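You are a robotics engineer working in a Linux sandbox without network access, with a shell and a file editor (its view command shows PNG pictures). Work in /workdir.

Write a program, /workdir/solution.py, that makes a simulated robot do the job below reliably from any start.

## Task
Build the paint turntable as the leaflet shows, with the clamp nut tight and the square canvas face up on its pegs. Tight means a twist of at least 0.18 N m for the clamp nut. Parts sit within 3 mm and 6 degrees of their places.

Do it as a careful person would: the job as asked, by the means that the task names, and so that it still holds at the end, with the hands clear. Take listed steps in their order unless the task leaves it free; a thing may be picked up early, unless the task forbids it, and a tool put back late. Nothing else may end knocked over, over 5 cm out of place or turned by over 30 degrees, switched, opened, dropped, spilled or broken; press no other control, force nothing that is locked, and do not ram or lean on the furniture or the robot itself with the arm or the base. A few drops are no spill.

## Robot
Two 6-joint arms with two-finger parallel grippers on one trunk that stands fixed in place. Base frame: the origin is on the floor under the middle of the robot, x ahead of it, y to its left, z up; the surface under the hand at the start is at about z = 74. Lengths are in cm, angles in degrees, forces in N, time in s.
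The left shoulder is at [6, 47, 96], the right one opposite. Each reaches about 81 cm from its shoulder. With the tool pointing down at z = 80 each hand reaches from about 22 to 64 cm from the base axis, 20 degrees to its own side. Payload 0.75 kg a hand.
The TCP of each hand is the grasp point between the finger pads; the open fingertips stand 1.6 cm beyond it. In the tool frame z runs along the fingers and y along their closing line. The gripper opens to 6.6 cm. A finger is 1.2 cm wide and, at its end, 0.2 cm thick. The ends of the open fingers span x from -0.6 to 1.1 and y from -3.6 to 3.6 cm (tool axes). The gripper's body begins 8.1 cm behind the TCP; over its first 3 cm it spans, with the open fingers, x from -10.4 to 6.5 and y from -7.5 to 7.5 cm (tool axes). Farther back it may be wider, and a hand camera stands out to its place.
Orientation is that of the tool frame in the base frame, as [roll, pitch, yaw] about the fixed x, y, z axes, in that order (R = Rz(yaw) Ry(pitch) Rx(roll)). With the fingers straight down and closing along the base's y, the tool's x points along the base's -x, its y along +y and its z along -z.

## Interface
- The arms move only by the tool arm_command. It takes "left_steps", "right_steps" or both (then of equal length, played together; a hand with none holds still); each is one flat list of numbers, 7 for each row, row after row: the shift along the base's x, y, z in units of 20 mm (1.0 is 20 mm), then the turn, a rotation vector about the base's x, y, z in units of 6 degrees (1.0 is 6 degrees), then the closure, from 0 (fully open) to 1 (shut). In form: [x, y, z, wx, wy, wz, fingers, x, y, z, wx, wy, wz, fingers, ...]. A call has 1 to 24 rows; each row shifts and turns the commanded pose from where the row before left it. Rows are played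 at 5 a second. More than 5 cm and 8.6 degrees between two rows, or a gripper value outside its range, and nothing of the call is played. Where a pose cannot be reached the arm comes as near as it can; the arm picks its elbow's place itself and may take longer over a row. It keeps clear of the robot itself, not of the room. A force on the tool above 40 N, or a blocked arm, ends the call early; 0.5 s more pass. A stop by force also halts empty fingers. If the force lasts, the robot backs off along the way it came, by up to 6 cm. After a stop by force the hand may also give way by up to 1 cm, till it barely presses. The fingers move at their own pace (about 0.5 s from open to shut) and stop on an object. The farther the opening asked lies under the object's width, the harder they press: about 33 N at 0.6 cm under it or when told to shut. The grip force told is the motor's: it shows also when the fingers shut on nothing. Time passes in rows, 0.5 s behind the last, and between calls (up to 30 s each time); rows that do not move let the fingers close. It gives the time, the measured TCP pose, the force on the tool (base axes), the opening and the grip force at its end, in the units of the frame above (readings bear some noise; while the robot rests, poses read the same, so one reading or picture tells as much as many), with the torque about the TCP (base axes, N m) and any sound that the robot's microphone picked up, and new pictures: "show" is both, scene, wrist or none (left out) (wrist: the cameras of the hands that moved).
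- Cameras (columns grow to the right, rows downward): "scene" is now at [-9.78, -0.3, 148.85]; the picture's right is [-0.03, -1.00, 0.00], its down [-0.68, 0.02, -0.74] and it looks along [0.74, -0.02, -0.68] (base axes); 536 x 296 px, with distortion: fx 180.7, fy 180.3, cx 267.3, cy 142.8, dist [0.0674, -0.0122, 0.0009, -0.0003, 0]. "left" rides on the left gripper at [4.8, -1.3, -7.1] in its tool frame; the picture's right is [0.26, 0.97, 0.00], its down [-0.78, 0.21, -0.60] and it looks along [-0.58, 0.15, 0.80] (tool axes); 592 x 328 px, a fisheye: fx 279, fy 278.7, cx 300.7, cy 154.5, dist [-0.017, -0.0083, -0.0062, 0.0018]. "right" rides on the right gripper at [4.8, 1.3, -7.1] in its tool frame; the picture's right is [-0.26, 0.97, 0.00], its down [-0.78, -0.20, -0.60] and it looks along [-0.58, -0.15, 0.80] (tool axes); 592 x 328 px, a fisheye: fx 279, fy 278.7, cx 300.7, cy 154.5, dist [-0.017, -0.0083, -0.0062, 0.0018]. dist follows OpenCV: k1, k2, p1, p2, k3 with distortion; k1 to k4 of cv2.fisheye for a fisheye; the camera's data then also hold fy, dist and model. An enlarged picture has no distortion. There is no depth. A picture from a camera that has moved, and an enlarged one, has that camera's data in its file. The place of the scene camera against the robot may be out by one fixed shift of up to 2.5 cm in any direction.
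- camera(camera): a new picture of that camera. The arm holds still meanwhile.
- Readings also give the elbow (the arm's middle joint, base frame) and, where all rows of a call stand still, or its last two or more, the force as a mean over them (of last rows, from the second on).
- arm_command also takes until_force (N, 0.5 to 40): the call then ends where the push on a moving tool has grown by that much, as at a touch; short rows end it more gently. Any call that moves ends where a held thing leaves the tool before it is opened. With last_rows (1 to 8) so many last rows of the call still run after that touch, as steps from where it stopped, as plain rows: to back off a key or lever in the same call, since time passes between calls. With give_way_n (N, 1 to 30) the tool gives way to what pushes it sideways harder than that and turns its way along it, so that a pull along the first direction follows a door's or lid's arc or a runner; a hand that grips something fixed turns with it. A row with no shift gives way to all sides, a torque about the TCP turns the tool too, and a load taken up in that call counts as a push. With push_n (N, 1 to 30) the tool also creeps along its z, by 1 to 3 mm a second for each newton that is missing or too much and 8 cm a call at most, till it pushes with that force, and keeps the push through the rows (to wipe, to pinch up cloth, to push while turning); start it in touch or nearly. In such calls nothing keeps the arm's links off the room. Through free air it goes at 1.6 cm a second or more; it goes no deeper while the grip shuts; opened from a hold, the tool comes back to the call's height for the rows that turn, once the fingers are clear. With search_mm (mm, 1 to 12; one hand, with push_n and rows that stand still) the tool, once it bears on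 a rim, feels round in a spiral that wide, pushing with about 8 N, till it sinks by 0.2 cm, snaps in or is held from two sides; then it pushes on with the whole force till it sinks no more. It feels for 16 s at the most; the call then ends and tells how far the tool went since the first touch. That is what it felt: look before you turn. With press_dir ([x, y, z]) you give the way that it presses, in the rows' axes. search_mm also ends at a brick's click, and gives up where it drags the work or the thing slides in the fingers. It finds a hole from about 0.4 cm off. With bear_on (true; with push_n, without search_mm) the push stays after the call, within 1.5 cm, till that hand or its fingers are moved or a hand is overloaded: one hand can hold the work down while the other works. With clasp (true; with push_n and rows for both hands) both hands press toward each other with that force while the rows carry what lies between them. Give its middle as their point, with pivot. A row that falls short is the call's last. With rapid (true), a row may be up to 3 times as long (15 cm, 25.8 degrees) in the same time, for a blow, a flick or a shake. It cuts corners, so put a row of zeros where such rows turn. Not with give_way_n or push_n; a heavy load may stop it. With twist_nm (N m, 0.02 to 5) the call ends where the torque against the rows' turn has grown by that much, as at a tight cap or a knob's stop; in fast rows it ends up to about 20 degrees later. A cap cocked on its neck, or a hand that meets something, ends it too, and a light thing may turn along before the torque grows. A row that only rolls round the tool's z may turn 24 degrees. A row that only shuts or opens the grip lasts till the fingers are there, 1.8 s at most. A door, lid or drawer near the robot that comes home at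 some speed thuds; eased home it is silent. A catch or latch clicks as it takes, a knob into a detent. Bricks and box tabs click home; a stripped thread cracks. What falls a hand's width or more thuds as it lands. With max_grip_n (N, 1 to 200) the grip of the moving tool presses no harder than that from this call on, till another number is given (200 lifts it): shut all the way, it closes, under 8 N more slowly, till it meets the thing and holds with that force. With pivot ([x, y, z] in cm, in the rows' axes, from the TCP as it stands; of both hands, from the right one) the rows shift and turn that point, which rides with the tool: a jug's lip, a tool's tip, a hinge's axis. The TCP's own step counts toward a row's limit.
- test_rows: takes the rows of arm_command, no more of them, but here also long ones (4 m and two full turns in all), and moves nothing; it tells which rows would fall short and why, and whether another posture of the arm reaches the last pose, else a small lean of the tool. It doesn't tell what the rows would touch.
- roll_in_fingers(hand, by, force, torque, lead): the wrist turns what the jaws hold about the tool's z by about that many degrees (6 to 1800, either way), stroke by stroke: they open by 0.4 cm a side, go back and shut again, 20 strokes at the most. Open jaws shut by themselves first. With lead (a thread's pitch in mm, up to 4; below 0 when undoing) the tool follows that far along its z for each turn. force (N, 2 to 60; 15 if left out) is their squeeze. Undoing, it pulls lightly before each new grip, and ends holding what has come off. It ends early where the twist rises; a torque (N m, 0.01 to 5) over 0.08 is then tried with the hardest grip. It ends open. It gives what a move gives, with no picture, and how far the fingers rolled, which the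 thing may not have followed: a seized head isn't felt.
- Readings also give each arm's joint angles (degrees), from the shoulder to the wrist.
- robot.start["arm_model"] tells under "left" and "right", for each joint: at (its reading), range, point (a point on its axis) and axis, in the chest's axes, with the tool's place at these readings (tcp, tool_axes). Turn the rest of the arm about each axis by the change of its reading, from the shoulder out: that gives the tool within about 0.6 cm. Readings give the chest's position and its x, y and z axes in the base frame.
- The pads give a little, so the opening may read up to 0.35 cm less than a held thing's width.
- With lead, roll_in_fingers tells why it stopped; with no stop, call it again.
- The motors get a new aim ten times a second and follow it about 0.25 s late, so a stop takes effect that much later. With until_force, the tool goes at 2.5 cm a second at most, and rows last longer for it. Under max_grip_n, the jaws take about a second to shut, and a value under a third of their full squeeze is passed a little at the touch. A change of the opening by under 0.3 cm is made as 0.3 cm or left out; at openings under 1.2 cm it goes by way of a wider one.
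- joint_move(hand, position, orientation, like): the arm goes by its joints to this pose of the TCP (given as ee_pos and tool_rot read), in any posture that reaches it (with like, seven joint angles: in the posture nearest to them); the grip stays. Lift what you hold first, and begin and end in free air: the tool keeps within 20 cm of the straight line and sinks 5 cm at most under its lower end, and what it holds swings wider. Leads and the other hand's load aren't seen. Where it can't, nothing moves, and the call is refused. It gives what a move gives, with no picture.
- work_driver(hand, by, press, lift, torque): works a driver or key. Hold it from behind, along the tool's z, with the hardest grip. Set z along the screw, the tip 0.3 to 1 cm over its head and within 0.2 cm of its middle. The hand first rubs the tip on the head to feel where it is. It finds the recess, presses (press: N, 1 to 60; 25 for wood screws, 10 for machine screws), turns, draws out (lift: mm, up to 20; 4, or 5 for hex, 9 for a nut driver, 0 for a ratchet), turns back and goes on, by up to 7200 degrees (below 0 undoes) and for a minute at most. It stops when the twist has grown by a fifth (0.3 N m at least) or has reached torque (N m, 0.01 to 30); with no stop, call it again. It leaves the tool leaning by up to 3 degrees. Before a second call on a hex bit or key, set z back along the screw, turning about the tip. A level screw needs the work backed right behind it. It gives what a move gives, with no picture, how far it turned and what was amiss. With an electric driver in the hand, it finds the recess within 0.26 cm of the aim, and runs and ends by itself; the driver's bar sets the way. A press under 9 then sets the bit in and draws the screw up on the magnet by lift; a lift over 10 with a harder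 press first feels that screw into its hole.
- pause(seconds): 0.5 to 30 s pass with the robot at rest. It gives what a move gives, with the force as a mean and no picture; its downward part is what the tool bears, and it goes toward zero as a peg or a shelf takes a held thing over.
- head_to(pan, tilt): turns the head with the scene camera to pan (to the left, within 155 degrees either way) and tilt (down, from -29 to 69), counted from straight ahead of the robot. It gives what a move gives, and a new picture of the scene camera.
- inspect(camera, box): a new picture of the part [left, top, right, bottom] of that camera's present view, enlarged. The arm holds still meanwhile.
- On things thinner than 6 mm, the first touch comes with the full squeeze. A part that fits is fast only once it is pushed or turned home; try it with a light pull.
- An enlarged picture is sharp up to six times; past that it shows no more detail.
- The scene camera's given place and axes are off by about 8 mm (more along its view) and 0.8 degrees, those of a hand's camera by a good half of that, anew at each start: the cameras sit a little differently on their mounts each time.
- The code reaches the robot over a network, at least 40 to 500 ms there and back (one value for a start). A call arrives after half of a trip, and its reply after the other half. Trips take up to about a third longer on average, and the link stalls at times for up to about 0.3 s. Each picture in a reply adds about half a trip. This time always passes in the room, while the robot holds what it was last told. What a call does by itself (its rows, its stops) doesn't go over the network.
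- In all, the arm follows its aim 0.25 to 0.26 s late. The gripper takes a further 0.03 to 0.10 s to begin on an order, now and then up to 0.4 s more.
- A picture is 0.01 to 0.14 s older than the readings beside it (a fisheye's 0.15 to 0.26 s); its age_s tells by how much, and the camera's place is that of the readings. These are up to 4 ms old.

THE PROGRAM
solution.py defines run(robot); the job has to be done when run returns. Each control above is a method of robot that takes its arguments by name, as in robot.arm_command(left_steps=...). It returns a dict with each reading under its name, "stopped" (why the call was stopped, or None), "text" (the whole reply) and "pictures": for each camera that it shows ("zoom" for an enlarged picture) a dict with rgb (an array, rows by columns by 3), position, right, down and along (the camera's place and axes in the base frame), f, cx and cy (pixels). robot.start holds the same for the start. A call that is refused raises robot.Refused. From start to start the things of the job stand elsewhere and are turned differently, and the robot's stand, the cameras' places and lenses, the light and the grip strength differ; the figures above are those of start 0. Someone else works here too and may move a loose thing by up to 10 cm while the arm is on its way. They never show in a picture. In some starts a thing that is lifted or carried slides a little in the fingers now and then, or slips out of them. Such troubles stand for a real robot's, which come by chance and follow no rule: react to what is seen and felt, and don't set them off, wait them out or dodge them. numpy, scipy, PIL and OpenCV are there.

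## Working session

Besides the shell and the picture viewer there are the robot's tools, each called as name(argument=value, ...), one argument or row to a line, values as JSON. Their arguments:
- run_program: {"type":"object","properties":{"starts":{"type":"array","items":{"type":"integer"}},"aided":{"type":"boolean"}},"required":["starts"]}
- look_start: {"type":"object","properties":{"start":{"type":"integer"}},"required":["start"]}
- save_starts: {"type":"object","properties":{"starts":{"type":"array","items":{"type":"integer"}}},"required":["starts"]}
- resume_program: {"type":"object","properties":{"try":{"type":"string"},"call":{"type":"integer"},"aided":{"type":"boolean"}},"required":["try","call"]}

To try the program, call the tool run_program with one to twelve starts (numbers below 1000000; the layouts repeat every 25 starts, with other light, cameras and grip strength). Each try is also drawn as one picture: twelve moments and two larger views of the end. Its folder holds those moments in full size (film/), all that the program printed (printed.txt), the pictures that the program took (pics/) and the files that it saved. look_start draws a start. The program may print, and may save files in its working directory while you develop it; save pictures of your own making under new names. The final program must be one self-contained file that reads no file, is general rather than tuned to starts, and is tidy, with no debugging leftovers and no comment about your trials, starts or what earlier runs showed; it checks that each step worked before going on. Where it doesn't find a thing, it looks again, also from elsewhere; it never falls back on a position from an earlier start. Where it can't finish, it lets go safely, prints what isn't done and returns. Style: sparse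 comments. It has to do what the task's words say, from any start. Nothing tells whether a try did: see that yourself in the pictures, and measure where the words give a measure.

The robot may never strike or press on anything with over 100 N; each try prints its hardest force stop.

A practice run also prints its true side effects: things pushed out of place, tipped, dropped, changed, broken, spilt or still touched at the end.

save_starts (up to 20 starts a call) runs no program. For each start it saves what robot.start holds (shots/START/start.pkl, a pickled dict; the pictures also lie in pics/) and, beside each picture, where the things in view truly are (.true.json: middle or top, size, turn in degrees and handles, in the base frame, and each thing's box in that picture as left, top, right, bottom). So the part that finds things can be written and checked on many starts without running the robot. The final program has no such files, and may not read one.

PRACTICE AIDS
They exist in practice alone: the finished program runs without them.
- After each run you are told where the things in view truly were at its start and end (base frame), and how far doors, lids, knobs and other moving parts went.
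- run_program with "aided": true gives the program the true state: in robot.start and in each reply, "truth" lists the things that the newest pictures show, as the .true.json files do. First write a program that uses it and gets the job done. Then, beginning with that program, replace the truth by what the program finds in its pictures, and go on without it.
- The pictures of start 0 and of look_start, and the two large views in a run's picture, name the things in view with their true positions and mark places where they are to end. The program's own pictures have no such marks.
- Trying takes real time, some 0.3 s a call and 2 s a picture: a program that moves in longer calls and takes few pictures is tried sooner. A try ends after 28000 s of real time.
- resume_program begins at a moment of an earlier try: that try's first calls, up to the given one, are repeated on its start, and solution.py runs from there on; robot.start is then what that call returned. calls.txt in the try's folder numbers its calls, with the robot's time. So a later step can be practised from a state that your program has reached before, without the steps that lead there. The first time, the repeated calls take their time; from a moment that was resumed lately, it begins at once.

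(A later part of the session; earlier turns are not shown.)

```bash
cd /workdir && cat src/g_bench.py src/d_wfind.py
```

```text
# ---------------------------------------------------------------- the workplace

def clearance(points, bodies):
    """For each set of points (x, y, z, room needed), how much more room than needed the bodies leave it."""
    flat_points = points.reshape(-1, 4)
    least = np.full(len(flat_points), 4.0)
    columns = np.ascontiguousarray(flat_points.T)
    for solid, T in bodies:
        corners = apply(T, solid.bounds.corners)
        near = np.ones(len(least), bool)
        for k in range(3):
            near &= (columns[k] + columns[3] > corners[:, k].min() - 3) & (columns[k] - columns[3] < corners[:, k].max() + 3)
        if near.any():
            least[near] = np.minimum(least[near], solid.distance(apply(inv(T), flat_points[near, :3])) - flat_points[near, 3])
    return least.reshape(points.shape[:-1]).min(-1)


class Bench:
    """Knows where everything stands, and moves the hands clear of it."""

    def __init__(self, robot):
        self.robot = robot
        self.hands = self.left, self.right = Hand(robot, "left"), Hand(robot, "right")
        self.ground, self.anchor, self.leaflet, self.head, self.wide = None, None, None, np.eye(4), None
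        self.things, self.ghosts, self.on_base, self.on_rotor, self.blunders = [], [], [], [], []
        self.rotor, self.leg = pose(EZ * HUB_SEAT), None

    @property
    def base(self):
        return self.ground.base

    def furniture(self):
        room = [(PLATFORM_MODEL, pose()), (TABLE_MODEL, pose())]
        if self.ground:
            board = self.ground.board
            room += [(BOARD_MODEL, board), (SIDE_WALL_MODEL, board), (LEAFLET_MODEL, self.leaflet)]
            room += [(HOLDER_MODEL, board @ pose([-12.5, 23.5 + 5.5 * k, 0])) for k in range(4)]
        return room

    def fixed_parts(self):
        return BASE.members + [(thing.kind.solid, thing.T) for thing in self.on_base]

    def turning_parts(self):
        return [(thing.kind.solid, thing.T) for thing in self.on_rotor] + [(SQUARE_MODEL, pose())] * (len(self.on_rotor) == 1)

    def rotor_bodies(self, by=0.0):
        return [(solid, self.base @ self.rotor @ spin(by) @ T) for solid, T in self.turning_parts()]

    def fixed_bodies(self):
        return [(solid, self.base @ T) for solid, T in self.fixed_parts()]

    def standing(self):
        return self.furniture() + self.fixed_bodies()

    def lying(self, without=None):
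        return [(thing.kind.solid, thing.T) for thing in self.things if thing is not without]

    def bodies(self, without=None):
        """All that a hand may run into."""
        return self.standing() + self.lying(without) + self.rotor_bodies() if self.ground else self.furniture()

    def other(self, hand):
        return self.right if hand is self.left else self.left

    def room(self, hand, joints, shape, *groups):
        """For each group of bodies, the spare room round a hand and its forearm in each posture."""
        points = hand.sweep(joints, shape)
        return [clearance(points, bodies) for bodies in groups]

    def raised(self, hand, T, z):
        """Joint angles for T lifted to height z and drawn in as far as the reach demands."""
        T = shifted(T, EZ * max(z - T[2, 3], 0))
        wrist = apply(T, -HAND * EZ) - hand.shoulder
        spare = np.sqrt(max(58.8 ** 2 - wrist[2] ** 2, 100)) - np.hypot(*wrist[:2])
        return hand.joints(shifted(T, flat(heading(wrist)) * min(spare, 0)))

    def line(self, hand, a, b):
        way = offset(forward(hand.shoulder, b), forward(hand.shoulder, a))
        n = int(max(np.linalg.norm(way[:3]) / 3.2, np.linalg.norm(way[3:]) / (7 * DEG), np.abs(b - a).max() / (7 * DEG))) + 1
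        return list(np.linspace(a, b, n + 1)[1:])

    def travel(self, hand, T, without=None):
        """Moves a hand to T by the lowest way that is clear."""
        goal, shape, other = hand.joints(T), hand.shape(hand.gap), self.other(hand)
        if hand.strain(goal) > 1:
            raise Trouble(f"the {hand.name} hand cannot get there")
        if hand.held:
            cloud = apply(hand.held.T, hand.held.kind.cloud)
            shape = np.vstack([shape, np.c_[cloud, np.zeros(len(cloud))]])
        bodies = self.bodies(without) + [(HAND_MODEL, other.T)] + other.load()
        start, best = hand.T, None
        for rise in (None, 0, 3, 6, 10, 15, 21):
            stops = [] if rise is None else [self.raised(hand, S, max(start[2, 3], T[2, 3]) + rise) for S in (start, T)]
            stops = [hand.read] + stops + [goal]
            path = [q for a, b in zip(stops, stops[1:]) if np.abs(b - a).max() > 1e-6 for q in self.line(hand, a, b) + [b]]
            checked = [hand.read] + [q for a, b in zip([hand.read] + path, path) for q in ((a + b) / 2, b)]
            spare, = self.room(hand, checked, shape, bodies)
            places = np.array([forward(hand.shoulder, q)[:3, 3] for q in checked])
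            needed = np.min([spare[k] + 0.2 * np.linalg.norm(places - places[k], axis=1) for k in (0, -1)], axis=0)
            lack = (np.minimum(needed, 1.6) - spare).max()
            if (np.array(checked) < JOINT_LOW).any() or (np.array(checked) > JOINT_HIGH).any():
                continue
            if best is None or lack < best[0] - 0.1:
                best = lack, path, spare.min() - min(spare[0], spare[-1], 0.3)
            if lack < 0.25:
                break
        if best is None or best[2] < -0.25:
            raise Trouble(f"no clear way for the {hand.name} hand")
        if best[1]:
            hand.follow(best[1][:-1])

    def park(self, *hands):
        for hand in hands or self.hands:
            T = pose([27, hand.side * 46, 112], tool_axes(-hand.side * 8 * DEG, 0))
            if np.linalg.norm(offset(hand.T, T)[:3]) > 5:
                self.travel(hand, T)

    def overview(self, points=None):
        """A picture from the head, enlarged round given points if any."""
        if points is None:
            view = View(self.robot.camera(camera="scene")["pictures"]["scene"])
        else:
            uv = self.wide.pixels(apply(inv(self.head), points))
            box = np.r_[uv.min(0).clip(0), np.minimum(uv.max(0), [self.wide.width, self.wide.height])]
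            view = View(self.robot.inspect(camera="scene", box=[int(v) for v in box])["pictures"]["zoom"])
        view.T = self.head @ view.T
        return view

    def find_station(self):
        """Finds base, board, rack and leaflet from the head."""
        for hand in self.hands:
            hand.follow(self.line(hand, hand.read, self.raised(hand, hand.T, 108)))
        self.park()
        for pan, tilt in ((0, 46), (-12, 52), (12, 40)):
            self.wide = View(self.robot.head_to(pan=pan, tilt=tilt)["pictures"]["scene"])
            guess = bluest_square(self.wide)
            view = self.overview(apply(guess, Block((-20, -47, 0), (20, 47, 6)).corners))
            starts = search(view, STATION, [guess @ spin(a * DEG) for a in range(-8, 9, 2)], lattice(0.4, 3, 3, 2.1), 2, 4)
            fit = max((Fit([view], STATION, T, [2, 2, 2, 0.03, 0.03, 0.03], (6, 3, 3)) for T in starts), key=lambda f: f.score)
            if fit.score > 0.55:
                break
        else:
            raise Trouble("the base was not found")
        self.ground = Ground(level(fit.T, BOARD))
        self.head = self.base @ inv(fit.T) @ self.head
        view = self.overview()
        starts = search(view, LEAFLET_MODEL, [self.base @ pose([26, 0, TABLE - BOARD]) @ spin(a * DEG) for a in range(-24, 25, 3)],
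                        lattice(1, 8, 22, 0), 1, 3)
        self.leaflet = max((Fit([view], LEAFLET_MODEL, T, [2, 2, 0.01, 0.001, 0.001, 0.1], (4, 3)) for T in starts),
                           key=lambda f: f.score).T
        self.things = [Thing(WALL, self.base @ T) for T in RACKED_WALLS] + [Thing(CANVAS, self.base @ RACKED_CANVAS)]

    def find_mount(self, hand):
        """Shows the fingers to their camera before a bright background."""
        for place, yaw in (((-4, 30), 0), ((0, 22), 35), ((-8, 36), -20)):
            T = pose([*apply(self.base, [place[0], place[1] * hand.side, 0])[:2], 100], tool_axes(-hand.side * yaw * DEG, 0))
            self.travel(hand, forward(hand.shoulder, self.raised(hand, T, 100) + hand.zero))
            hand.mount = np.eye(4)
            if hand.find_mount() > 0.55:
                return
        raise Trouble(f"the {hand.name} hand's camera does not find the fingers")

    def sight_station(self, hand):
        """The station's pose in the tool's frame, looked for within all that the arm may be off."""
        view = hand.look()
        eye = pose(view.T[:3, 3])
        poses = [eye @ pose(R=turn(w)) @ inv(eye) @ self.base for w in lattice(3.5 * DEG, *[7.1 * DEG] * 3)[::2]]
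        for halves in ((2, 2, 1), (6, 6, 3)):
            starts = search(view, COARSE_STATION, poses, lattice(1.0, *halves), 6, 5)
            fit = max((Fit([view], COARSE_STATION, T, [2, 2, 2, 0.1, 0.1, 0.1], (14, 6)) for T in starts), key=lambda f: f.score)
            fit = Fit([view], STATION, fit.T, [2, 2, 2, 0.1, 0.1, 0.1], (5, 3))
            if fit.score > 0.55 and fit.count > 500:
                return inv(hand.T) @ fit.T
        return None

    def calibrate(self):
        """Finds what each joint's reading lacks, and the station's true place, from several views of it."""
        sightings = []
        for hand in self.hands:
            self.find_mount(hand)
            for back, aside, height, swivel, lean in ((20, 0, 100, 0, 5), (12, 10, 98, -45, 0), (12, -8, 98, 40, 20),
                                                      (32, 6, 100, -10, 25), (22, -16, 101, 35, 0)):
                way = heading(self.base[:3, 3] - hand.shoulder)
                place = self.base[:3, 3] - flat(way) * back - flat(way + np.pi / 2) * aside * hand.side
                T = pose([*place[:2], height], tool_axes(way - hand.side * swivel * DEG, lean * DEG))
                self.travel(hand, forward(hand.shoulder, self.raised(hand, T, height) + hand.zero))
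                seen = self.sight_station(hand)
                if seen is not None:
                    sightings.append((hand, hand.read, seen))
                    self.adjust(sightings)
            if sum(sighting[0] is hand for sighting in sightings) < 3:
                raise Trouble(f"the {hand.name} hand's camera does not find the base")
            self.park(hand)

    def adjust(self, sightings):
        def misses(x):
            board = pose([x[0], x[1], BOARD], turn(EZ * x[2]))
            zeros = dict(zip(self.hands, x[3:].reshape(2, 6)))
            errors = [offset(forward(hand.shoulder, q + zeros[hand]) @ seen, board) / np.repeat([0.15, 0.25 * DEG], 3)
                      for hand, q, seen in sightings]
            return np.r_[np.concatenate(errors), x[3:] / (np.tile([1.5, 1.5, 1.5, 3, 3, 5], 2) * DEG), (x[:3] - start[:3]) / [3, 3, 0.03]]

        start = np.r_[self.base[:2, 3], heading(self.base[:3, 0]), self.left.zero, self.right.zero]
        x = least_squares(misses, start, loss="soft_l1", f_scale=2, x_scale="jac").x
        self.left.zero, self.right.zero = x[3:].reshape(2, 6)
        move = pose([x[0], x[1], BOARD], turn(EZ * x[2])) @ inv(self.base)
        self.ground, self.leaflet, self.head = Ground(move @ self.base), move @ self.leaflet, move @ self.head
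        for thing in self.things:
            thing.T = move @ thing.T


# ---------------------------------------------------------------- finding loose parts

class Ground:
    """The table, the board on it and the base's plate."""

    def __init__(self, board):
        self.board = self.base = board

    def height(self, points):
        on_board = (np.abs(apply(inv(self.board), points)[..., :2]) < BOARD_MODEL.bounds.hi[:2]).all(-1)
        on_plate = (np.abs(apply(inv(self.base), points)[..., :2]) < PLATE_MODEL.bounds.hi[:2]).all(-1)
        return np.where(on_plate, BOARD + PLATE, np.where(on_board, BOARD, TABLE))

    def dropped(self, kind, T):
        points = apply(T, kind.cloud)
        return shifted(T, EZ * (self.height(points) - points[:, 2]).max())

    def slopes(self, place):
        """The tilts that a step in the ground may give a thing lying near it."""
        ways = circle(0 * EZ, 1.0, 0.2)[:, :3]
        downhill = -(self.height(place + 2.4 * ways) - BOARD) @ ways
        if np.linalg.norm(downhill) < 0.1:
            return [np.eye(3)]
        return [turn(np.cross(EZ, unit(downhill)) * a * DEG) for a in (0, 18, 36)]

    def landed(self, T, ray):
        """A level part moved along a line of sight to the nearest ground that can carry its middle."""
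        ways = [ray / ray[2] * (z - T[2, 3]) for z in (TABLE, BOARD, BOARD + PLATE)]
        ways = [way for way in ways if abs(way[2]) < 1.5
                and np.isclose(self.height(T[:3, 3] + way + lattice(0.5, 0.5, 0.5, 0)), T[2, 3] + way[2]).any()]
        way = min(ways or [0 * ray], key=np.linalg.norm)
        return shifted(T, way * (1 - 0.08 / max(abs(way[2]), 0.08)))


def bluest_square(view):
    """Roughly where the base stands: its plate is bluer than the wood round it."""
    x, y = np.meshgrid(np.arange(15, 95, 0.5), np.arange(-50, 45, 0.5), indexing="ij")
    top = view.sample(view.rgb, view.pixels(np.stack([x, y, np.full_like(x, BOARD + PLATE)], -1))).astype(np.float32) + 8
    blue = np.log(top[..., 2] / top[..., 0]).clip(-0.3, 0.2)
    best = (2 * cv2.blur(blue, (58, 58)) - 1.5 * cv2.blur(blue, (72, 72))).argmax()
    return pose([x.flat[best], y.flat[best], BOARD])


class Plan:
    """A picture laid flat on the level of the loose parts."""

    def __init__(self, view, centre, halves, ground, screen, step=0.12):
        self.view, self.ground, self.screen, self.step, self.level = view, ground, screen, step, BOARD + 1.3
        self.origin = np.r_[np.asarray(centre)[:2] - halves, self.level]
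        x, y = np.meshgrid(*[np.arange(0, 2 * h, step) for h in halves], indexing="ij")
        points = self.origin + np.stack([x, y, 0 * x], -1)
        uv = view.pixels(points)
        self.known = view.usable(uv) & ((points - view.T[:3, 3]) @ view.T[:3, 2] > 1)
        self.known[self.known] = ~screen.hides(points[self.known], view.T[:3, 3])
        logs = np.log(cv2.GaussianBlur(view.rgb.astype(np.float32), (0, 0), 0.7) + 6)
        wood = (np.abs(logs[..., 0] - logs[..., 2] - 0.42) < 0.25) & (view.blind == 0)
        bright = np.median(logs[..., 1][wood]) if wood.mean() > 0.03 else np.median(logs[..., 1]) + 0.5
        r, g, b = np.moveaxis(view.sample(logs, uv), -1, 0)
        self.colour = r - g, b - g, g - bright

    def cells(self, points):
        eye = self.view.T[:3, 3]
        return ((eye + (points - eye) * (self.level - eye[2]) / (points[:, 2:] - eye[2])) - self.origin)[:, :2] / self.step

    def at(self, cell, z):
        eye = self.view.T[:3, 3]
        return eye + (self.origin + np.r_[cell, 0] * self.step - eye) * (z - eye[2]) / (self.level - eye[2])

    def match(self, share, kind, T, scope):
        """Shifts a part's silhouette to where its colour fills it and is missing round it."""
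        outlines = [self.cells(apply(T, piece.corners)) for piece in kind.solid.pieces]
        lo = np.floor(np.vstack(outlines).min(0)).astype(int) - 5
        size = np.ceil(np.vstack(outlines).max(0)).astype(int) + 5 - lo
        inside = np.zeros(size, np.uint8)
        for outline in outlines:
            cv2.fillConvexPoly(inside, cv2.convexHull(np.rint((outline - lo)[:, ::-1] * 8).astype(np.int32)), 1, shift=3)
        rim = cv2.dilate(inside, cv2.getStructuringElement(cv2.MORPH_ELLIPSE, (9, 9))) - inside
        n = int(scope / self.step)
        patch = cv2.warpAffine(share, np.float32([[1, 0, n - lo[1]], [0, 1, n - lo[0]]]), tuple(int(k) for k in size[::-1] + 2 * n),
                               flags=cv2.INTER_NEAREST, borderValue=0.3)
        score = cv2.matchTemplate(patch, (inside / inside.sum() - rim / rim.sum()).astype(np.float32), cv2.TM_CCORR)
        middle = apply(T, kind.middle)
        cell = self.cells(middle[None])[0] + np.unravel_index(score.argmax(), score.shape) - n
        return score.max(), shifted(T, self.at(cell, middle[2]) - middle)

    def stand(self, kind, cell, R):
        """The pose of a part that rests on the ground and has its middle in line with a cell."""
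        T = pose(self.at(cell, self.level) - R @ kind.middle, R)
        for _ in range(2):
            T = pose(self.at(cell, apply(self.ground.dropped(kind, T), kind.middle)[2]) - R @ kind.middle, R)
        return T

    def share(self, kind):
        return np.where(self.known, COLOURS[kind.colour](*self.colour), 0.3).astype(np.float32)

    def track(self, thing, scope):
        """Finds a part near its known pose by its outline, whatever lies behind it."""
        kind, slack = thing.kind, int(self.view.f[0] / 150) + 1
        starts = search(self.view, kind.solid, [thing.T], lattice(0.1, scope, scope, 0), slack, 2, self.screen)
        fit = max((self.fit(kind, T) for T in starts + [thing.T]), key=lambda f: f.score)
        cells = self.cells(apply(fit.T, kind.middle + 0.75 * (kind.cloud - kind.middle)))
        return Thing(kind, fit.T, fit.score * self.view.sample(self.share(kind), cells[None, :, ::-1]).mean() * min(2 * fit.seen, 1))

    def find(self, kind, most=8):
        share = self.share(kind)
        width = (3.5 if kind.long else 0.55 * kind.radius) / self.step
        blob = cv2.GaussianBlur(share * self.known, (0, 0), width) - 0.7 * cv2.GaussianBlur(share * self.known, (0, 0), 2.5 * width)
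        peaks = np.argwhere((blob == cv2.dilate(blob, np.ones((15, 15)))) & (blob > (0.03 if kind.long else 0.12)))
        found = []
        for cell in sorted(peaks, key=lambda cell: -blob[tuple(cell)])[:most]:
            slopes = [np.eye(3)] if kind.long else self.ground.slopes(self.at(cell, self.level))
            tried = [self.match(share, kind, self.stand(kind, cell, S @ R), 4 if kind.long else 1.2)
                     for R in kind.rests for S in slopes]
            best = sorted(tried, key=lambda item: -item[0])[:2 if kind.long else 6]
            if kind.long and len(self.ground.slopes(best[0][1][:3, 3])) > 1:
                best += [(best[0][0], best[0][1] @ pose(R=turn(EX * roll * DEG))) for roll in (-25, 25)]
            fits = [self.refine(share, kind, T) for score, T in best + tried[:1] if score > max(0.22, best[0][0] - 0.25)]
            found += sorted(fits, key=lambda thing: -thing.score)[:1]
        return [thing for thing in found if thing.score > 0.18]

    def fit(self, kind, T):
        scale = self.view.f[0] / np.linalg.norm(T[:3, 3] - self.view.T[:3, 3])
        reach = int(np.clip(0.35 * scale, 3, 12))
        fit = Fit([self.view], kind.solid, T, [0.5, 0.5, 0.2, 0.1, 0.1, 0.2], (reach, 3), screen=self.screen)
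        if fit.T[2, 2] > 0.995:
            fit.T = self.ground.landed(fit.T, fit.T[:3, 3] - self.view.T[:3, 3])
        return fit

    def refine(self, share, kind, T):
        fit = self.fit(kind, self.stand(kind, self.cells(apply(T, kind.middle)[None])[0], T[:3, :3]))
        odd = min(angle_between(fit.T[:3, 2], R[:, 2]) for R in kind.rests) > 12 * DEG
        likely = 1.0 if fit.T[2, 2] > 0.98 else 0.8 if odd and not kind.long else 0.9
        return Thing(kind, fit.T, likely * fit.score * self.match(share, kind, fit.T, 0)[0])


def sort_out(found, wanted):
    """The best of the findings that neither overlap nor exceed the kit's count."""
    kept = []
    for thing in sorted(found, key=lambda thing: -thing.score):
        free = all(a.kind.solid.distance(apply(inv(a.T), b.middle[None]))[0] > 0.8
                   for other in kept for a, b in ((thing, other), (other, thing)))
        if free and sum(other.kind is thing.kind for other in kept) < wanted(thing.kind):
            kept.append(thing)
    return kept
```

```bash
cd /workdir && cat src/d_vision.py dev.py head.py build.py tmp/brief.py
```

```text
# ---------------------------------------------------------------- pictures and outline fitting

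class View:
    """A picture; T is the camera's pose as far as it is known, `blind` marks pixels not to be used."""

    def __init__(self, picture):
        self.rgb = np.asarray(picture["rgb"])
        tone = np.float32(255) * (self.rgb.astype(np.float32) / 255) ** np.float32(0.7)
        self.tone = cv2.GaussianBlur(tone, (0, 0), 0.8)
        axes = np.array([picture["right"], picture["down"], picture["along"]], float).T
        self.T = pose(picture["position"], turn(rotvec(axes)))
        self.f = np.array([picture["f"], picture.get("fy", picture["f"])], float)
        self.centre = np.array([picture["cx"], picture["cy"]], float)
        self.model, self.dist = picture.get("model"), picture.get("dist")
        self.height, self.width = self.rgb.shape[:2]
        self.maps, self.body, self.screen, self.whole = {}, None, None, self
        self.blind = np.zeros((self.height, self.width), np.uint8)
        if self.model == "fisheye":
            self.centre -= 0.5
            v, u = np.mgrid[:self.height, :self.width]
            self.blind[np.hypot(u - self.width / 2, v - self.height / 2) > 0.48 * self.width] = 1

    def project(self, P):
        """Pixels of points given in the camera's axes."""
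        if self.model == "fisheye":
            r = np.maximum(np.hypot(P[..., 0], P[..., 1]), 1e-9)
            t = np.minimum(np.arctan2(r, P[..., 2]), 1.35)
            k, s = self.dist, t * t
            xy = P[..., :2] * (t * (1 + s * (k[0] + s * (k[1] + s * (k[2] + s * k[3])))) / r)[..., None]
        else:
            xy = P[..., :2] / np.maximum(P[..., 2:], 1e-3)
            if self.model:
                s = np.minimum((xy ** 2).sum(-1, keepdims=True), 3.5)
                xy = xy * (1 + s * (self.dist[0] + s * self.dist[1]))
        return self.centre + self.f * xy

    def pixels(self, points):
        return self.project(apply(inv(self.T), points))

    def usable(self, uv, margin=2):
        inside = ((uv >= margin) & (uv <= [self.width - 1 - margin, self.height - 1 - margin])).all(-1)
        at = np.where(inside[..., None], np.rint(uv), 0).astype(int)
        return inside & (self.blind[at[..., 1], at[..., 0]] == 0)

    def sample(self, image, uv):
        uv = uv.astype(np.float32)
        return cv2.remap(image, uv[..., 0], uv[..., 1], cv2.INTER_LINEAR, borderMode=cv2.BORDER_REPLICATE)


class Trace:
    """A body's outline laid over a picture, with the picture's edges found across it."""

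    def __init__(self, view, body, T, reach, screen=None):
        eye = view.T[:3, 3]
        edges = body.edges(apply(inv(T), eye))
        world = moved(T, edges)
        self.all = len(edges)
        uv = view.pixels(world[:, :3])
        keep = view.usable(uv) & ((world[:, :3] - eye) @ view.T[:3, 2] > 1)
        for other in filter(None, (screen, view.screen)):
            keep &= ~other.hides(world[:, :3], eye)
        self.view, self.local, world, self.uv = view, edges[keep, :3], world[keep], uv[keep]
        along = unit(view.pixels(world[:, :3] + 0.01 * world[:, 3:]) - self.uv)
        self.normal = along[:, ::-1] * [1, -1]
        self.shift, self.strength = np.zeros((2, len(along), 4))
        if len(along):
            self.find_edges(along, reach)

    def find_edges(self, along, reach):
        ticks = np.arange(-reach - 2, reach + 3)
        line = self.uv[:, None] + self.normal[:, None] * ticks[:, None]
        colour = sum(self.view.sample(self.view.tone, line + k * along[:, None]) for k in (-1.5, 0, 1.5)) / 3
        slope = np.linalg.norm(colour[:, 2:] - colour[:, :-2], axis=2) / 2
        a, b, c = slope[:, :-2], slope[:, 1:-1], slope[:, 2:]
        peak = np.where((b > a) & (b >= c) & self.view.usable(line[:, 2:-2], 0), b, 0)
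        where = ticks[2:-2] + 0.5 * (a - c) / np.minimum(a - 2 * b + c, -1e-6)
        best = np.argsort(-peak, axis=1)[:, :4]
        self.shift = np.take_along_axis(where, best, 1)
        peak = np.maximum(np.take_along_axis(peak, best, 1) - 1.0, 0)
        self.strength = peak ** 2 / (peak ** 2 + 9.0)

    def across(self, T):
        return ((self.view.pixels(apply(T, self.local)) - self.uv) * self.normal).sum(1)

    def misses(self, T, spread):
        """For each point the distance to its likeliest edge, and how well that edge matches."""
        gap = self.shift - self.across(T)[:, None]
        match = self.strength * np.exp(-0.5 * (gap / spread) ** 2)
        best = match.argmax(1)[:, None]
        return np.take_along_axis(gap, best, 1)[:, 0], np.take_along_axis(match, best, 1)[:, 0]

    def slopes(self, T):
        now = self.across(T)
        return np.array([self.across(nudged(T, x)) - now for x in np.eye(6) * 1e-4]).T * 1e4


class Fit:
    """The pose T at which a body's outline best matches the pictures, held near `prior` by `sigma`."""

    def __init__(self, views, body, start, sigma, reaches=(10, 4), prior=None, screen=None):
        self.T, self.score, self.count, self.seen = start, 0.0, 0, 0.0
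        prior = start if prior is None else prior
        sigma = np.asarray(sigma, float)
        held = np.diag(1 / sigma ** 2) if sigma.ndim == 1 else np.linalg.inv(sigma)
        self.cov = np.linalg.inv(held)
        for reach in reaches:
            traces = [Trace(view, view.body or body, self.T, reach, screen) for view in views]
            whole = sum(t.all for t in traces)
            traces = [t for t in traces if len(t.uv)]
            if sum(len(t.uv) for t in traces) < 12:
                self.score, self.count = 0.0, 0
                return
            J = np.vstack([t.slopes(self.T) for t in traces])
            for spread in np.maximum(reach * np.array([0.6, 0.5, 0.4, 0.3, 0.25, 0.2]), 0.8):
                miss, match = np.hstack([t.misses(self.T, spread) for t in traces])
                weight = match / (2 * spread) ** 2
                normal = J.T @ (J * weight[:, None]) + held
                self.T = nudged(self.T, np.linalg.solve(normal, J.T @ (weight * miss) - held @ offset(self.T, prior)))
        self.cov = np.linalg.inv(normal)
        match = np.hstack([t.misses(self.T, 1.0)[1] for t in traces])
        self.score, self.count, self.seen = match.mean(), len(match), len(match) / whole


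def edge_maps(view, slack):
    """For eight directions, how clearly an edge runs across that direction near each pixel."""
    if slack not in view.maps:
        gx, gy = (cv2.Sobel(view.tone, cv2.CV_32F, a, 1 - a, ksize=3) / 8 for a in (1, 0))
        xx, xy, yy = (cv2.blur((a * b).sum(2), (3, 3)) for a, b in ((gx, gx), (gx, gy), (gy, gy)))
        disc = cv2.getStructuringElement(cv2.MORPH_ELLIPSE, (2 * slack + 1,) * 2)
        maps = []
        for k in range(8):
            c, s = np.float32(np.cos(k * np.pi / 4)), np.float32(np.sin(k * np.pi / 4))
            aligned = np.maximum((xx - yy) * c + 2 * xy * s - 0.6 * (xx + yy), 0) * 2.5
            clear = aligned / (aligned + 25)
            maps.append(0.7 * cv2.dilate(clear, disc) + 0.3 * cv2.blur(clear, (slack + 1 | 1,) * 2))
        view.maps[slack] = np.where(view.blind, 0.25, np.array(maps))
    return view.maps[slack]


def search(view, body, poses, shifts, slack, keep=3, screen=None):
    """The best few of `poses` moved by any of `shifts`, by how much of the outline falls on edges."""
    maps, eye, found = edge_maps(view, slack), view.T[:3, 3], []
    for T in poses:
        world = moved(T, body.edges(apply(inv(T), eye)))
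        for other in filter(None, (screen, view.screen)):
            world = world[~other.hides(world[:, :3], eye)]
        world = world[::len(world) // 150 + 1]
        if not len(world):
            continue
        along = view.pixels(world[:, :3] + 0.01 * world[:, 3:]) - view.pixels(world[:, :3])
        bins = np.rint(np.arctan2(-along[:, 0], along[:, 1]) / (np.pi / 8)).astype(int) % 8
        uv = np.rint(view.pixels(world[None, :, :3] + shifts[:, None])).astype(int)
        at = np.clip(uv, 0, [view.width - 1, view.height - 1])
        score = np.where((at == uv).all(2), maps[bins, at[..., 1], at[..., 0]], 0.2).mean(1)
        for _ in range(keep):
            best = score.argmax()
            found.append((score[best], shifted(T, shifts[best])))
            score[np.abs(uv[:, ::8] - uv[best, ::8]).mean((1, 2)) < slack] = 0
    return [T for _, T in sorted(found, key=lambda item: -item[0])[:keep]]


def lattice(step, *halves):
    return np.array(list(itertools.product(*[step * np.arange(-int(h / step), int(h / step) + 1) for h in halves])))


import glob, pickle, sys, json, os
_ns=globals()
for _f in sorted(glob.glob('/workdir/src/*.py')): exec(compile(open(_f).read(),_f,'exec'),_ns)
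from tools.mont import mont
np.set_printoptions(precision=2,suppress=True,linewidth=200)
def draw(view,body,T,scale=1,screen=None,im=None,col=(0,255,0),gamma=0.7):
    if im is None:
        im=(255*(view.rgb[...,::-1]/255.)**gamma).astype(np.uint8); im=cv2.resize(np.ascontiguousarray(im),None,fx=scale,fy=scale,interpolation=cv2.INTER_CUBIC)
    if body is None: return im
    t=Trace(view,body,T,3,screen)
    if len(t.uv):
        m=t.misses(T,1.0)[1]
        for u,k in zip(t.uv,m):
            cv2.circle(im,tuple(int(v) for v in ((u+0.5)*scale-0.5)*16),12,col if k>0.3 else (0,0,255),-1,cv2.LINE_AA,4)
    return im
def loadpic(path):
    p=json.load(open(path[:-4]+'.json')); p['rgb']=np.ascontiguousarray(cv2.imread(path)[...,::-1]); return p
def readpose(r,h): return pose(r[h+'_ee_pos'],Rotation.from_euler('xyz',r[h+'_tool_rot'],degrees=True).as_matrix())
from scipy.spatial import cKDTree
def tune(make,x0,obs,sig,rounds=4,reaches=(6,3),sx=0.3,prior=None):
    """joint fit of model parameters x and the poses; obs=[[views],T,*extra]; make(x,*extra)->body"""
    x=np.array(x0,float); x0=x.copy(); sig=np.asarray(sig,float)
    for it in range(rounds):
        A=np.diag(np.ones(len(x))/np.asarray(sx)**2); g=-A@(x-x0); sc=[]; memo={}
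        def mk(k,ex):
            if (k,tuple(ex)) not in memo:
                xx=x.copy()
                if k>=0: xx[k]+=1e-4
                memo[k,tuple(ex)]=make(xx,*ex)
            return memo[k,tuple(ex)]
        def raw(b,eye): return np.vstack([p.edges(eye,b.step) for p in b.pieces]+b.marks)
        for o in obs:
            ex=o[2:] 
            for v in o[0]:
                if hasattr(v,'ex'): v.body=mk(-1,v.ex)
            F=Fit(o[0],mk(-1,getattr(o[0][0],'ex',ex)),o[1],sig,reaches[-1:] if it else reaches,prior=prior); o[1]=F.T; sc.append(F.score)
            Js=[];Ms=[];Ws=[]
            for v in o[0]:
                ex=getattr(v,'ex',ex)
                t=Trace(v,mk(-1,ex),F.T,reaches[0])
                if not len(t.uv): continue
                miss,match=t.misses(F.T,max(0.9,reaches[0]*0.5*0.6**it)); J=t.slopes(F.T); eye=apply(inv(F.T),v.T[:3,3])
                e0=raw(mk(-1,ex),eye); K=[]; i0=cKDTree(e0[:,:3]).query(t.local)[1]
                for k in range(len(x)):
                    e1=raw(mk(k,ex),eye)
                    dd,i1=cKDTree(e1*[1,1,1,.01,.01,.01]).query(e0[i0]*[1,1,1,.01,.01,.01])
                    d=((v.pixels(apply(F.T,e1[i1,:3]))-t.uv)*t.normal).sum(1)*1e4
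                    K.append(np.where(dd<2e-3,d,0))
                Js.append(np.c_[J,np.array(K).T]); Ms.append(miss); Ws.append(match)
            if not Js: continue
            J=np.vstack(Js); m=np.hstack(Ms); w=np.hstack(Ws)
            H=J.T@(J*w[:,None]); b=J.T@(w*m); H[:6,:6]+=np.diag(1/sig**2); b[:6]-=0 if prior is None else offset(F.T,prior)/sig**2
            S=H[6:,:6]@np.linalg.inv(H[:6,:6]); A+=H[6:,6:]-S@H[:6,6:]; g+=b[6:]-S@b[:6]
        x=x+np.linalg.solve(A,g)
    print('x',np.round(x,3).tolist(),'\nsd',np.round(np.sqrt(np.diag(np.linalg.inv(A))),3).tolist(),'\nscore',np.mean(sc))
    return x

import time
class Spy:
    """counts calls; keeps the latest truth"""
    def __init__(self,robot,n=0): self._r=robot; self.n=n; self.start=robot.start; self.Refused=robot.Refused; self.clock=robot.start.get('clock',0); self.truth=robot.start.get('truth',[]); self.log=[]
    def __getattr__(self,k):
        f=getattr(self._r,k)
        def g(**kw):
            r=f(**kw); self.n+=1; self.clock=r.get('clock',self.clock); self.truth=r.get('truth',self.truth)
            if 'left_ee_pos' in r or 'right_ee_pos' in r: self.log.append((k,kw,{a:b for a,b in r.items() if a not in('pictures','truth')}))
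            if r.get('stopped'): print('   STOP',self.n,r['stopped'])
            if 'sound' in r and r['sound']: print('   SOUND',self.n,r['sound'])
            return r
        return g
def _named(): return {k:v for k,v in _ns.items() if k.isupper() and isinstance(v,(Kind,Solid,Group,Seat))}
class _P(pickle.Pickler):
    def persistent_id(s,o):
        if isinstance(o,Spy): return 'ROBOT'
        if isinstance(o,(Kind,Solid,Group,Seat)): return next((k for k,v in _named().items() if v is o),None)
class _U(pickle.Unpickler):
    def persistent_load(s,k): return s.spy if k=='ROBOT' else _ns[k]
def save(b,tag):
    b.last_view=b.last_wide=None
    _P(open(f'state_{tag}.pkl','wb')).dump((b.robot.n,b))
    print('## checkpoint',tag,'call',b.robot.n,'clock',b.robot.clock)
def restore(robot,path,cls=None):
    u=_U(open(path,'rb')); u.spy=Spy(robot); u.spy.n,b=u.load()
    if b.robot is None:
        b.robot=u.spy
        for h in b.hands: h.robot=u.spy
        b.things=[Thing(WALL, b.base @ T) for T in RACKED_WALLS] + [Thing(CANVAS, b.base @ RACKED_CANVAS)]
    if not hasattr(b,'anchor'): b.anchor=b.ground.board
    for v in [b.wide]+[h.lens for h in b.hands]: v.screen=None
    if cls:
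        fresh=cls(u.spy) if 'left' in robot.start.get('pictures',{}) and 0 else None
        b.__class__=cls
    return b
def show(x): return np.round(np.asarray(x)*[1,1,1,57.3,57.3,57.3],2)
def watch(cls,name,fmt):
    f=getattr(cls,name)
    def g(self,*a,**k):
        t=time.time(); r=f(self,*a,**k); print('  ',name,fmt(self,a,r),'%.1fs'%(time.time()-t)); return r
    setattr(cls,name,g)

def truth_of(b,name):
    return [(t['centre'],t['yaw'],t['tilt']) for t in b.robot.truth if name in t['name']]
def keep(view,tag,*bodies,scale=1):
    im=draw(view,None,None,scale)
    for s,T in bodies: draw(getattr(view,'whole',view),s,T,scale,im=im)
    cv2.imwrite(f'dbg_{tag}.jpg',im)
def keep(view,tag,*bodies,scale=1):
    w=copy.copy(getattr(view,'whole',view)); w.maps={}; w.whole=None; w.screen=getattr(w,'screen',None)
    im=draw(view,None,None,scale)
    for s,T in bodies: draw(w,s,T,scale,im=im)
    cv2.imwrite(f'dbg_{tag}.jpg',im); w.tone=None; w.body=None; w.screen=None
    pickle.dump((w.__dict__,[T for s,T in bodies]),open(f'view_{tag}.pkl','wb'))
def loadview(path):
    d,Ts=pickle.load(open(path,'rb')); v=View.__new__(View); v.__dict__.update(d)
    v.tone=cv2.GaussianBlur(np.float32(255)*(v.rgb.astype(np.float32)/255)**np.float32(0.7),(0,0),0.8); v.whole=v; v.screen=None
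    return v,Ts
class _Fake:
    start={}; Refused=Exception
def offline(path,cls=None): return restore(_Fake(),path,cls)
import sys,time; sys.path.insert(0,'/workdir')
from dev import *
TRUE={'thrust bearing':'bearing','hub':'hub','yellow arm':'arm','blue arm':'arm','washer':'washer','clamp nut':'nut','peg':'peg','canvas':'square canvas','wall':'wall'}
def near_truth(b,kind,T,r): return [t for t in truth_of(b,TRUE[kind.name]) if np.linalg.norm(t[0]-apply(T,kind.middle))<r]
def note(b,tag,h,seat):
    T=h.T@h.held.T; G=seat.kind.nearest(b.place_of(seat),T)
    print(' *',b.robot.n,tag,seat.kind.name,show(offset(T,G)),'%.2f'%h.held.score,'gap',h.gap,apply(T,seat.kind.middle),near_truth(b,seat.kind,T,2.5))
    keep(b.last_view,f'{b.robot.n}_{tag}',(seat.kind.solid,T),(Group(b.turning_parts()),b.base@b.rotor) if seat.turning else (Group(b.fixed_parts()),b.base))
    if seat.kind not in LOOSE: keep(b.last_wide,f'{b.robot.n}_{tag}w',(seat.kind.solid,T),(Group(b.fixed_parts()),b.base))
Builder.note=note
def _sp(s,a,r):
    keep(s.last_view,f'{s.robot.n}_sight',(a[1].kind.solid,r[0].T))
    return f'{s.robot.n} {a[1].kind.name} h %.2f score %.2f'%(r[1],r[0].score)+str(near_truth(s,a[1].kind,r[0].T,4))
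def _sb(s,a,r):
    tag=f'{s.robot.n}_built{int(r.T[0,3])}{int(r.T[1,3])}'
    keep(s.last_view,tag,(r.kind.solid,r.T))
    if len(a[0])>1: keep(s.last_wide,tag+'w',(r.kind.solid,r.T))
    return f'{s.robot.n} {r.kind.name} {show(offset(r.T,s.place_of(a[1])))} score %.2f'%r.score+str(r.middle)+str(near_truth(s,r.kind,r.T,4))
def _pk(s,a,r):
    h=a[0]
    if r: keep(s.last_view,f'{s.robot.n}_held',(h.held.kind.solid,h.T@h.held.T))
    return f'{s.robot.n} {r}'+(f' gap {h.gap} score %.2f crooked {h.crooked()} '%h.held.score+str(show(offset(h.held.T,inv(a[2])))) if r else '')
def _spot(s,a,r):
    if not r or a[1].kind.long: keep(a[0],f'{s.robot.n}_spot',(a[1].kind.solid,a[1].T))
    return f'{s.robot.n} '+a[1].kind.name+' '+str(r)+' %.2f'%a[1].score+str(a[1].middle)+' tilt %.0f'%(angle_between(a[1].T[:3,2],EZ)/DEG)+str(near_truth(s,a[1].kind,a[1].T,3))
class Tee:
    def __init__(s): s.f=open('log.txt','w',1); s.out=sys.stdout; s.short=[]
    def write(s,t): s.f.write(t)
    def flush(s): s.f.flush()
def watchers():
    watch(Fitter,'sight_part',_sp); watch(Finisher,'sight_built',_sb); watch(Handler,'pick',_pk); watch(Handler,'spot',_spot)
    watch(Handler,'check_base',lambda s,a,r:'%.2f'%r+str(show(offset(s.base,s.anchor))))
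    watch(Handler,'check_rotor',lambda s,a,r:'%.2f'%r+str(show(offset(s.rotor,pose()))))
    watch(Handler,'press',lambda s,a,r:'%.2f'%r)
    watch(Handler,'survey',lambda s,a,r:' '.join('%s%s%.2f'%(t.kind.name[:4],t.middle.round(1),t.score) for t in s.things if t.kind in LOOSE))
def logged(robot,body):
    import traceback,resource
    tee=sys.stdout=Tee(); t0=time.time(); spy=Spy(robot); watchers()
    try: body(spy)
    except Exception: traceback.print_exc(file=sys.stdout)
    sys.stdout=tee.out; tee.f.close()
    lines=[l[:110] for l in open('log.txt').read().split('\n') if l.startswith(('Setback','Traceback','Not done','The turn','RESULT'))]
    print('\n'.join(lines[:7]+lines[7:][-1:]))
    print('calls',spy.n,'clock',spy.clock,'real %.0f cpu %.0f mem %d'%(time.time()-t0,time.process_time(),resource.getrusage(0).ru_maxrss/1000))
_run=run
def full(robot):
    f=Job.persist; count=[0]
    def persist(s,*a):
        r=f(s,*a); save(s,f's{count[0]}'); count[0]+=1; return r
    Job.persist=persist
    logged(robot,_run)
import glob,re,sys
text=''
for f in sorted(glob.glob('/workdir/src/*.py')):
    text+=''.join(l for l in open(f) if not l.rstrip().endswith('#dev')).strip('\n')+'\n\n\n'
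text=re.sub(r'\n{4,}','\n\n\n',text).rstrip('\n')+'\n'
text=re.sub(r'\n\n\n(    \S)',r'\n\n\1',text)
compile(text,'solution.py','exec'); open(sys.argv[1] if len(sys.argv)>1 else '/workdir/solution.py','w').write(text); print(text.count('\n'),'lines')
import sys,re
for f in sys.argv[1:]:
    print('==',f); out=[]; last=0
    for l in open(f+'/log.txt'):
        l=l.rstrip()
        m=re.match(r' \* (\d+)\s+(.*?) \[(.*?)\]',l)
        if m:
            v=[float(x) for x in m.group(3).split()]
            out.append('(%.2f %.1f %.0f)'%((v[0]**2+v[1]**2)**.5,v[2],(v[3]**2+v[4]**2)**.5)); continue
        if l.startswith('leg'): out.append('\n'+re.sub(r'\[.*?\]','',l)[4:].replace('  ',' '))
        elif l.startswith('Setback'): out.append('\n!! '+l[9:75])
        elif l.startswith('## '): out.append('\n'+' '.join(l.split()[2:5:2]))
        elif l.startswith('shove'): out.append('\nshove %.0f %s'%(float(l.split()[1]),l.split()[2]))
        elif l.startswith('rake'): out.append('\nrake')
        elif 'sight_part' in l: out.append('h'+l.split(' h ')[1][:5])
        elif l.startswith('Traceback'): out.append('\nTRACEBACK')
    print(' '.join(out))
```

```bash
cd /workdir && python tmp/brief.py runs/070_start10 | tail -70 | cut -c1-220
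```

```text
== runs/070_start10

s0 54 
thrust bearing left  
thrust bearing right lean 10 True 0.0  (0.11 4.5 0) (0.09 3.3 0) (0.06 2.6 1) h2.52  h2.53  h-0.04 
s1 139 
hub right lean 42 True 0.0  (0.28 3.2 0) (0.06 2.2 1) (0.01 0.6 1) h0.06  
s2 181 
rake 
yellow arm left lean 42 True 0.0  (0.53 4.6 2) (0.19 1.6 1) (0.04 0.2 1) h-0.02 
s3 233 
blue arm left lean 30 False 0.0  
rake 
blue arm left lean 42 True 90.0  
shove 90 right 
blue arm left lean 42 True 0.0  (0.50 3.6 4) (0.19 1.0 3) (0.14 0.6 2) (0.02 1.0 1) (0.19 0.6 1) (0.10 1.2 1) (0.08 0.6 1) (0.07 1.1 1) (0.09 0.6 1) (0.02 1.1 1) (0.05 0.0 1) h0.00  
s4 358 
washer left lean 22 False 0.0  
washer right lean 11 True 0.0  (0.05 3.3 1) (0.09 2.0 1) (0.06 0.6 6) h0.06  
s5 417 
clamp nut left lean 26 False 0.0  
clamp nut right lean 10 True 0.0  (0.21 2.9 0) (0.03 1.7 0) (0.18 0.9 0) h0.91  h0.78  h0.63  h0.39  h0.16  h0.06  h0.05  
s6 566 
peg right lean 18 True 0.0  (0.40 3.0 1) (0.08 1.6 1) (0.03 0.5 1) h-0.05 
peg left lean 42 True 0.0  (0.60 2.9 1) (0.17 1.5 0) (0.04 0.4 2) h-0.06 
peg left lean 34 True 45.0  
shove 45 right 
peg left lean 34 True 0.0  (0.36 3.3 0) (0.11 1.5 1) (0.08 0.3 7) h-0.05 
peg left lean 34 True 180.0  
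shove -100 right 
shove -81 right 
peg left lean 34 True 0.0  (0.13 2.9 1) (0.04 1.6 0) (0.08 0.3 3) h-0.08 
shove -74 right 
s7 734 
canvas right lean 81 True 0.0  (0.43 3.6 1) (0.03 1.4 0) (0.12 0.0 0) 
s8 776 
wall right lean 13 True 0.0  (0.60 2.9 1) (0.01 0.8 1) (0.07 0.1 0) 
s9 801 
wall right lean 0 True 0.0  (0.27 5.4 0) (0.17 3.3 1) (0.73 1.9 4) (0.04 3.3 0) (0.06 1.7 0) 
s10 850 
wall right lean 16 True 0.0  (0.20 5.0 2) (0.46 3.5 1) (0.50 1.6 6) (0.08 3.0 1) (0.37 2.2 3) (0.93 3.3 1) (0.14 1.6 1) 
s11 930 
wall right lean 0 True 0.0  (0.12 5.4 1) (0.09 3.2 0) (0.11 1.6 0) 
s12 963 
s13 965 
s14 971
```

```bash
cd /workdir && for s in 10 6 2 18; do echo == $s; awk '/checkpoint s7/,/checkpoint s8/' runs/070_start$s/log.txt | grep -v "check_base\|spot\|witness \|left sees" | cut -c1-210; done; ls runs/070_start10 | head -20
```

```text
== 10
## checkpoint s7 call 734 clock 1262.2
leg canvas right [ 2.11 -7.4   0.83] lean 81 True 0.0 [ 46.06 -14.07  84.51]
   pick 744 True gap 1.62 score 0.83 crooked False [-0.16  0.02  0.13 -0.06 -0.7  -0.26] 15.0s
 * 750  canvas [-0.21  0.38  3.63  0.33  0.62  1.21] 0.80 gap 1.62 [ 46.   -13.71  88.96] [([45.7, -13.7, 89.0], 178.0, 10)]
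 * 754  canvas [ 0.01 -0.03  1.44  0.19  0.08 -0.21] 0.78 gap 1.62 [ 46.21 -14.12  86.77] [([45.9, -14.1, 86.9], 177.0, 9)]
 * 761  canvas [-0.06 -0.1   0.01  0.07  0.03  0.17] 0.81 gap 1.62 [ 46.15 -14.18  85.34] [([45.9, -14.2, 85.5], 177.0, 9)]
   sight_built 769 canvas [-0.07 -0.1  -0.04 -0.31  0.45  0.27] score 0.56[ 45.95 -14.17  84.42][([45.9, -14.1, 84.9], 177.0, 5)] 0.1s
   sight_built 776 canvas [-0.19 -0.09 -0.09 -0.09  0.19 -0.36] score 0.88[ 45.82 -14.16  84.37][([45.5, -14.1, 84.4], 177.0, 0)] 0.2s
## checkpoint s8 call 776 clock 1333.7
== 6
## checkpoint s7 call 1532 clock 2350.6
leg canvas right [ 2.11 -7.4   0.83] lean 81 True 0.0 [45.54 -3.64 84.51]
   pick 1543 True gap 1.62 score 0.83 crooked False [-0.05  0.01  0.12 -0.05 -0.71 -0.12] 19.1s
 * 1549  canvas [-0.18  0.41  3.81  0.4   0.5   1.34] 0.81 gap 1.62 [45.52 -3.25 89.15] [([45.8, -3.7, 89.1], 178.0, 10)]
 * 1553  canvas [-0.02 -0.11  1.42 -0.04  0.35 -0.1 ] 0.83 gap 1.62 [45.67 -3.76 86.75] [([46.0, -4.2, 86.7], 177.0, 9)]
 * 1560  canvas [-0.01 -0.17  0.05  0.13  0.45  0.07] 0.86 gap 1.62 [45.68 -3.82 85.38] [([46.0, -4.3, 85.4], 177.0, 9)]
   sight_built 1569 canvas [-0.   -0.13 -0.1   0.38 -0.08  0.41] score 0.57[45.47 -3.78 84.36][([46.0, -4.2, 84.9], 177.0, 5)] 0.2s
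Setback: no clear way for the right hand
   sight_built 1577 canvas [-0.2  -0.15 -0.03 -0.08  0.18 -0.02] score 0.89[45.29 -3.79 84.43][([45.6, -4.2, 84.4], 177.0, 0)] 0.2s
## checkpoint s8 call 1577 clock 2423.1
== 2
## checkpoint s7 call 1437 clock 2302.7
leg canvas right [ 0.28 -7.37  0.83] lean 81 True 0.0 [56.62 -3.56 84.51]
   pick 1449 True gap 1.62 score 0.81 crooked False [ 0.07  0.02 -0.02 -0.21  0.29 -0.02] 14.0s
Setback: no clear way for the right hand
 * 1458  canvas [-0.33  0.64  3.4  -0.22  1.38  0.07] 0.83 gap 1.62 [56.44 -2.92 88.73] [([55.7, -3.4, 88.8], 180.0, 10)]
 * 1462  canvas [-0.08 -0.01  1.33 -0.27  0.14 -0.19] 0.85 gap 1.62 [56.67 -3.57 86.67] [([55.9, -4.1, 86.7], 179.0, 9)]
 * 1469  canvas [ 0.08 -0.08 -0.25  0.13  0.22 -0.04] 0.80 gap 1.62 [56.84 -3.65 85.08] [([55.9, -4.1, 85.3], 179.0, 9)]
   sight_built 1478 canvas [-0.11 -0.08  0.09  0.37  3.1   0.57] score 0.53[56.48 -3.65 84.55][([55.8, -4.1, 85.0], 180.0, 6)] 0.2s
 * 1482  canvas [ 0.23 -0.11 -0.02  0.04  2.01  0.4 ] 0.78 gap 1.62 [57.01 -3.67 85.31] [([56.0, -4.2, 85.6], 180.0, 11)]
   sight_built 1491 canvas [ 0.02 -0.05  0.07  0.33  3.16 -0.49] score 0.52[56.62 -3.62 84.53][([55.9, -4.1, 85.0], 179.0, 6)] 0.1s
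 * 1495  canvas [ 0.31 -0.01  0.65 -0.09 -0.62 -1.2 ] 0.84 gap 1.62 [57.04 -3.58 85.98] [([56.3, -4.1, 86.0], 178.0, 8)]
   sight_built 1504 canvas [ 0.02  0.02  0.14  0.9   2.93 -0.28] score 0.59[56.61 -3.55 84.6 ][([56.0, -4.1, 84.9], 179.0, 5)] 0.2s
 * 1508  canvas [ 0.28 -0.1   0.15 -0.2   0.03 -0.92] 0.85 gap 1.62 [57.02 -3.66 85.48] [([56.3, -4.2, 85.5], 179.0, 9)]
   sight_built 1517 canvas [0.02 0.05 0.13 1.03 3.15 0.34] score 0.62[56.63 -3.53 84.59][([56.0, -4.0, 84.9], 179.0, 5)] 0.1s
 * 1521  canvas [ 0.21 -0.06  0.06  0.13  0.54 -0.07] 0.85 gap 1.62 [56.96 -3.63 85.39] [([56.2, -4.1, 85.4], 179.0, 9)]
   sight_built 1527 canvas [0.02 0.01 0.15 0.92 3.34 0.59] score 0.61[56.63 -3.57 84.61][([56.0, -4.1, 84.9], 180.0, 5)] 0.1s
 * 1531  canvas [ 0.18  0.01  0.16  0.32  0.87 -0.05] 0.85 gap 1.62 [56.94 -3.55 85.49] [([56.2, -4.1, 85.5], 180.0, 10)]
   sight_built 1540 canvas [-0.15 -0.08  0.4   0.36  3.08  0.61] score 0.64[56.45 -3.65 84.85][([56.0, -4.2, 84.9], 180.0, 5)] 0.1s
   sight_built 1547 canvas [-0.01 -0.18 -0.06 -0.02  0.32  0.94] score 0.88[56.55 -3.73 84.4 ][([55.8, -4.2, 84.4], -180.0, 0)] 0.1s
## checkpoint s8 call 1547 clock 2465.3
== 18
## checkpoint s7 call 925 clock 1609.9
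leg canvas right [ 2.11 -7.4   0.83] lean 81 True 0.0 [45.35 -4.36 84.51]
   pick 934 True gap 1.63 score 0.79 crooked False [-0.19  0.01  0.16  0.28 -0.41  0.16] 15.7s
 * 940  canvas [ 0.18  0.18  3.92 -0.44  0.22 -0.1 ] 0.82 gap 1.63 [45.66 -4.17 89.25] [([46.2, -3.9, 89.3], 180.0, 9)]
 * 946  canvas [-0.02 -0.08  1.41  0.34  0.4  -0.04] 0.83 gap 1.63 [45.47 -4.45 86.74] [([46.0, -4.2, 86.8], -180.0, 9)]
 * 954  canvas [-0.   -0.05  0.12  0.47  0.2   0.36] 0.85 gap 1.63 [45.46 -4.41 85.45] [([46.0, -4.2, 85.5], -179.0, 9)]
   sight_built 963 canvas [ 0.   -0.11  0.03  0.14  0.99  0.67] score 0.57[45.29 -4.47 84.49][([46.0, -4.2, 84.9], -179.0, 5)] 0.1s
   sight_built 970 canvas [-0.22 -0.11 -0.05 -0.07  0.35 -0.24] score 0.87[45.05 -4.47 84.41][([45.6, -4.2, 84.4], 180.0, 0)] 0.1s
## checkpoint s8 call 970 clock 1690.1
calls.txt
dbg_103_.jpg
dbg_110_sight.jpg
dbg_113_sight.jpg
dbg_139_sight.jpg
dbg_142_spot.jpg
dbg_149_held.jpg
dbg_152_.jpg
dbg_155_.jpg
dbg_168_.jpg
dbg_179_sight.jpg
dbg_184_spot.jpg
dbg_195_spot.jpg
dbg_197_spot.jpg
dbg_202_held.jpg
dbg_206_.jpg
dbg_220_.jpg
dbg_228_.jpg
dbg_233_sight.jpg
dbg_235_spot.jpg
```

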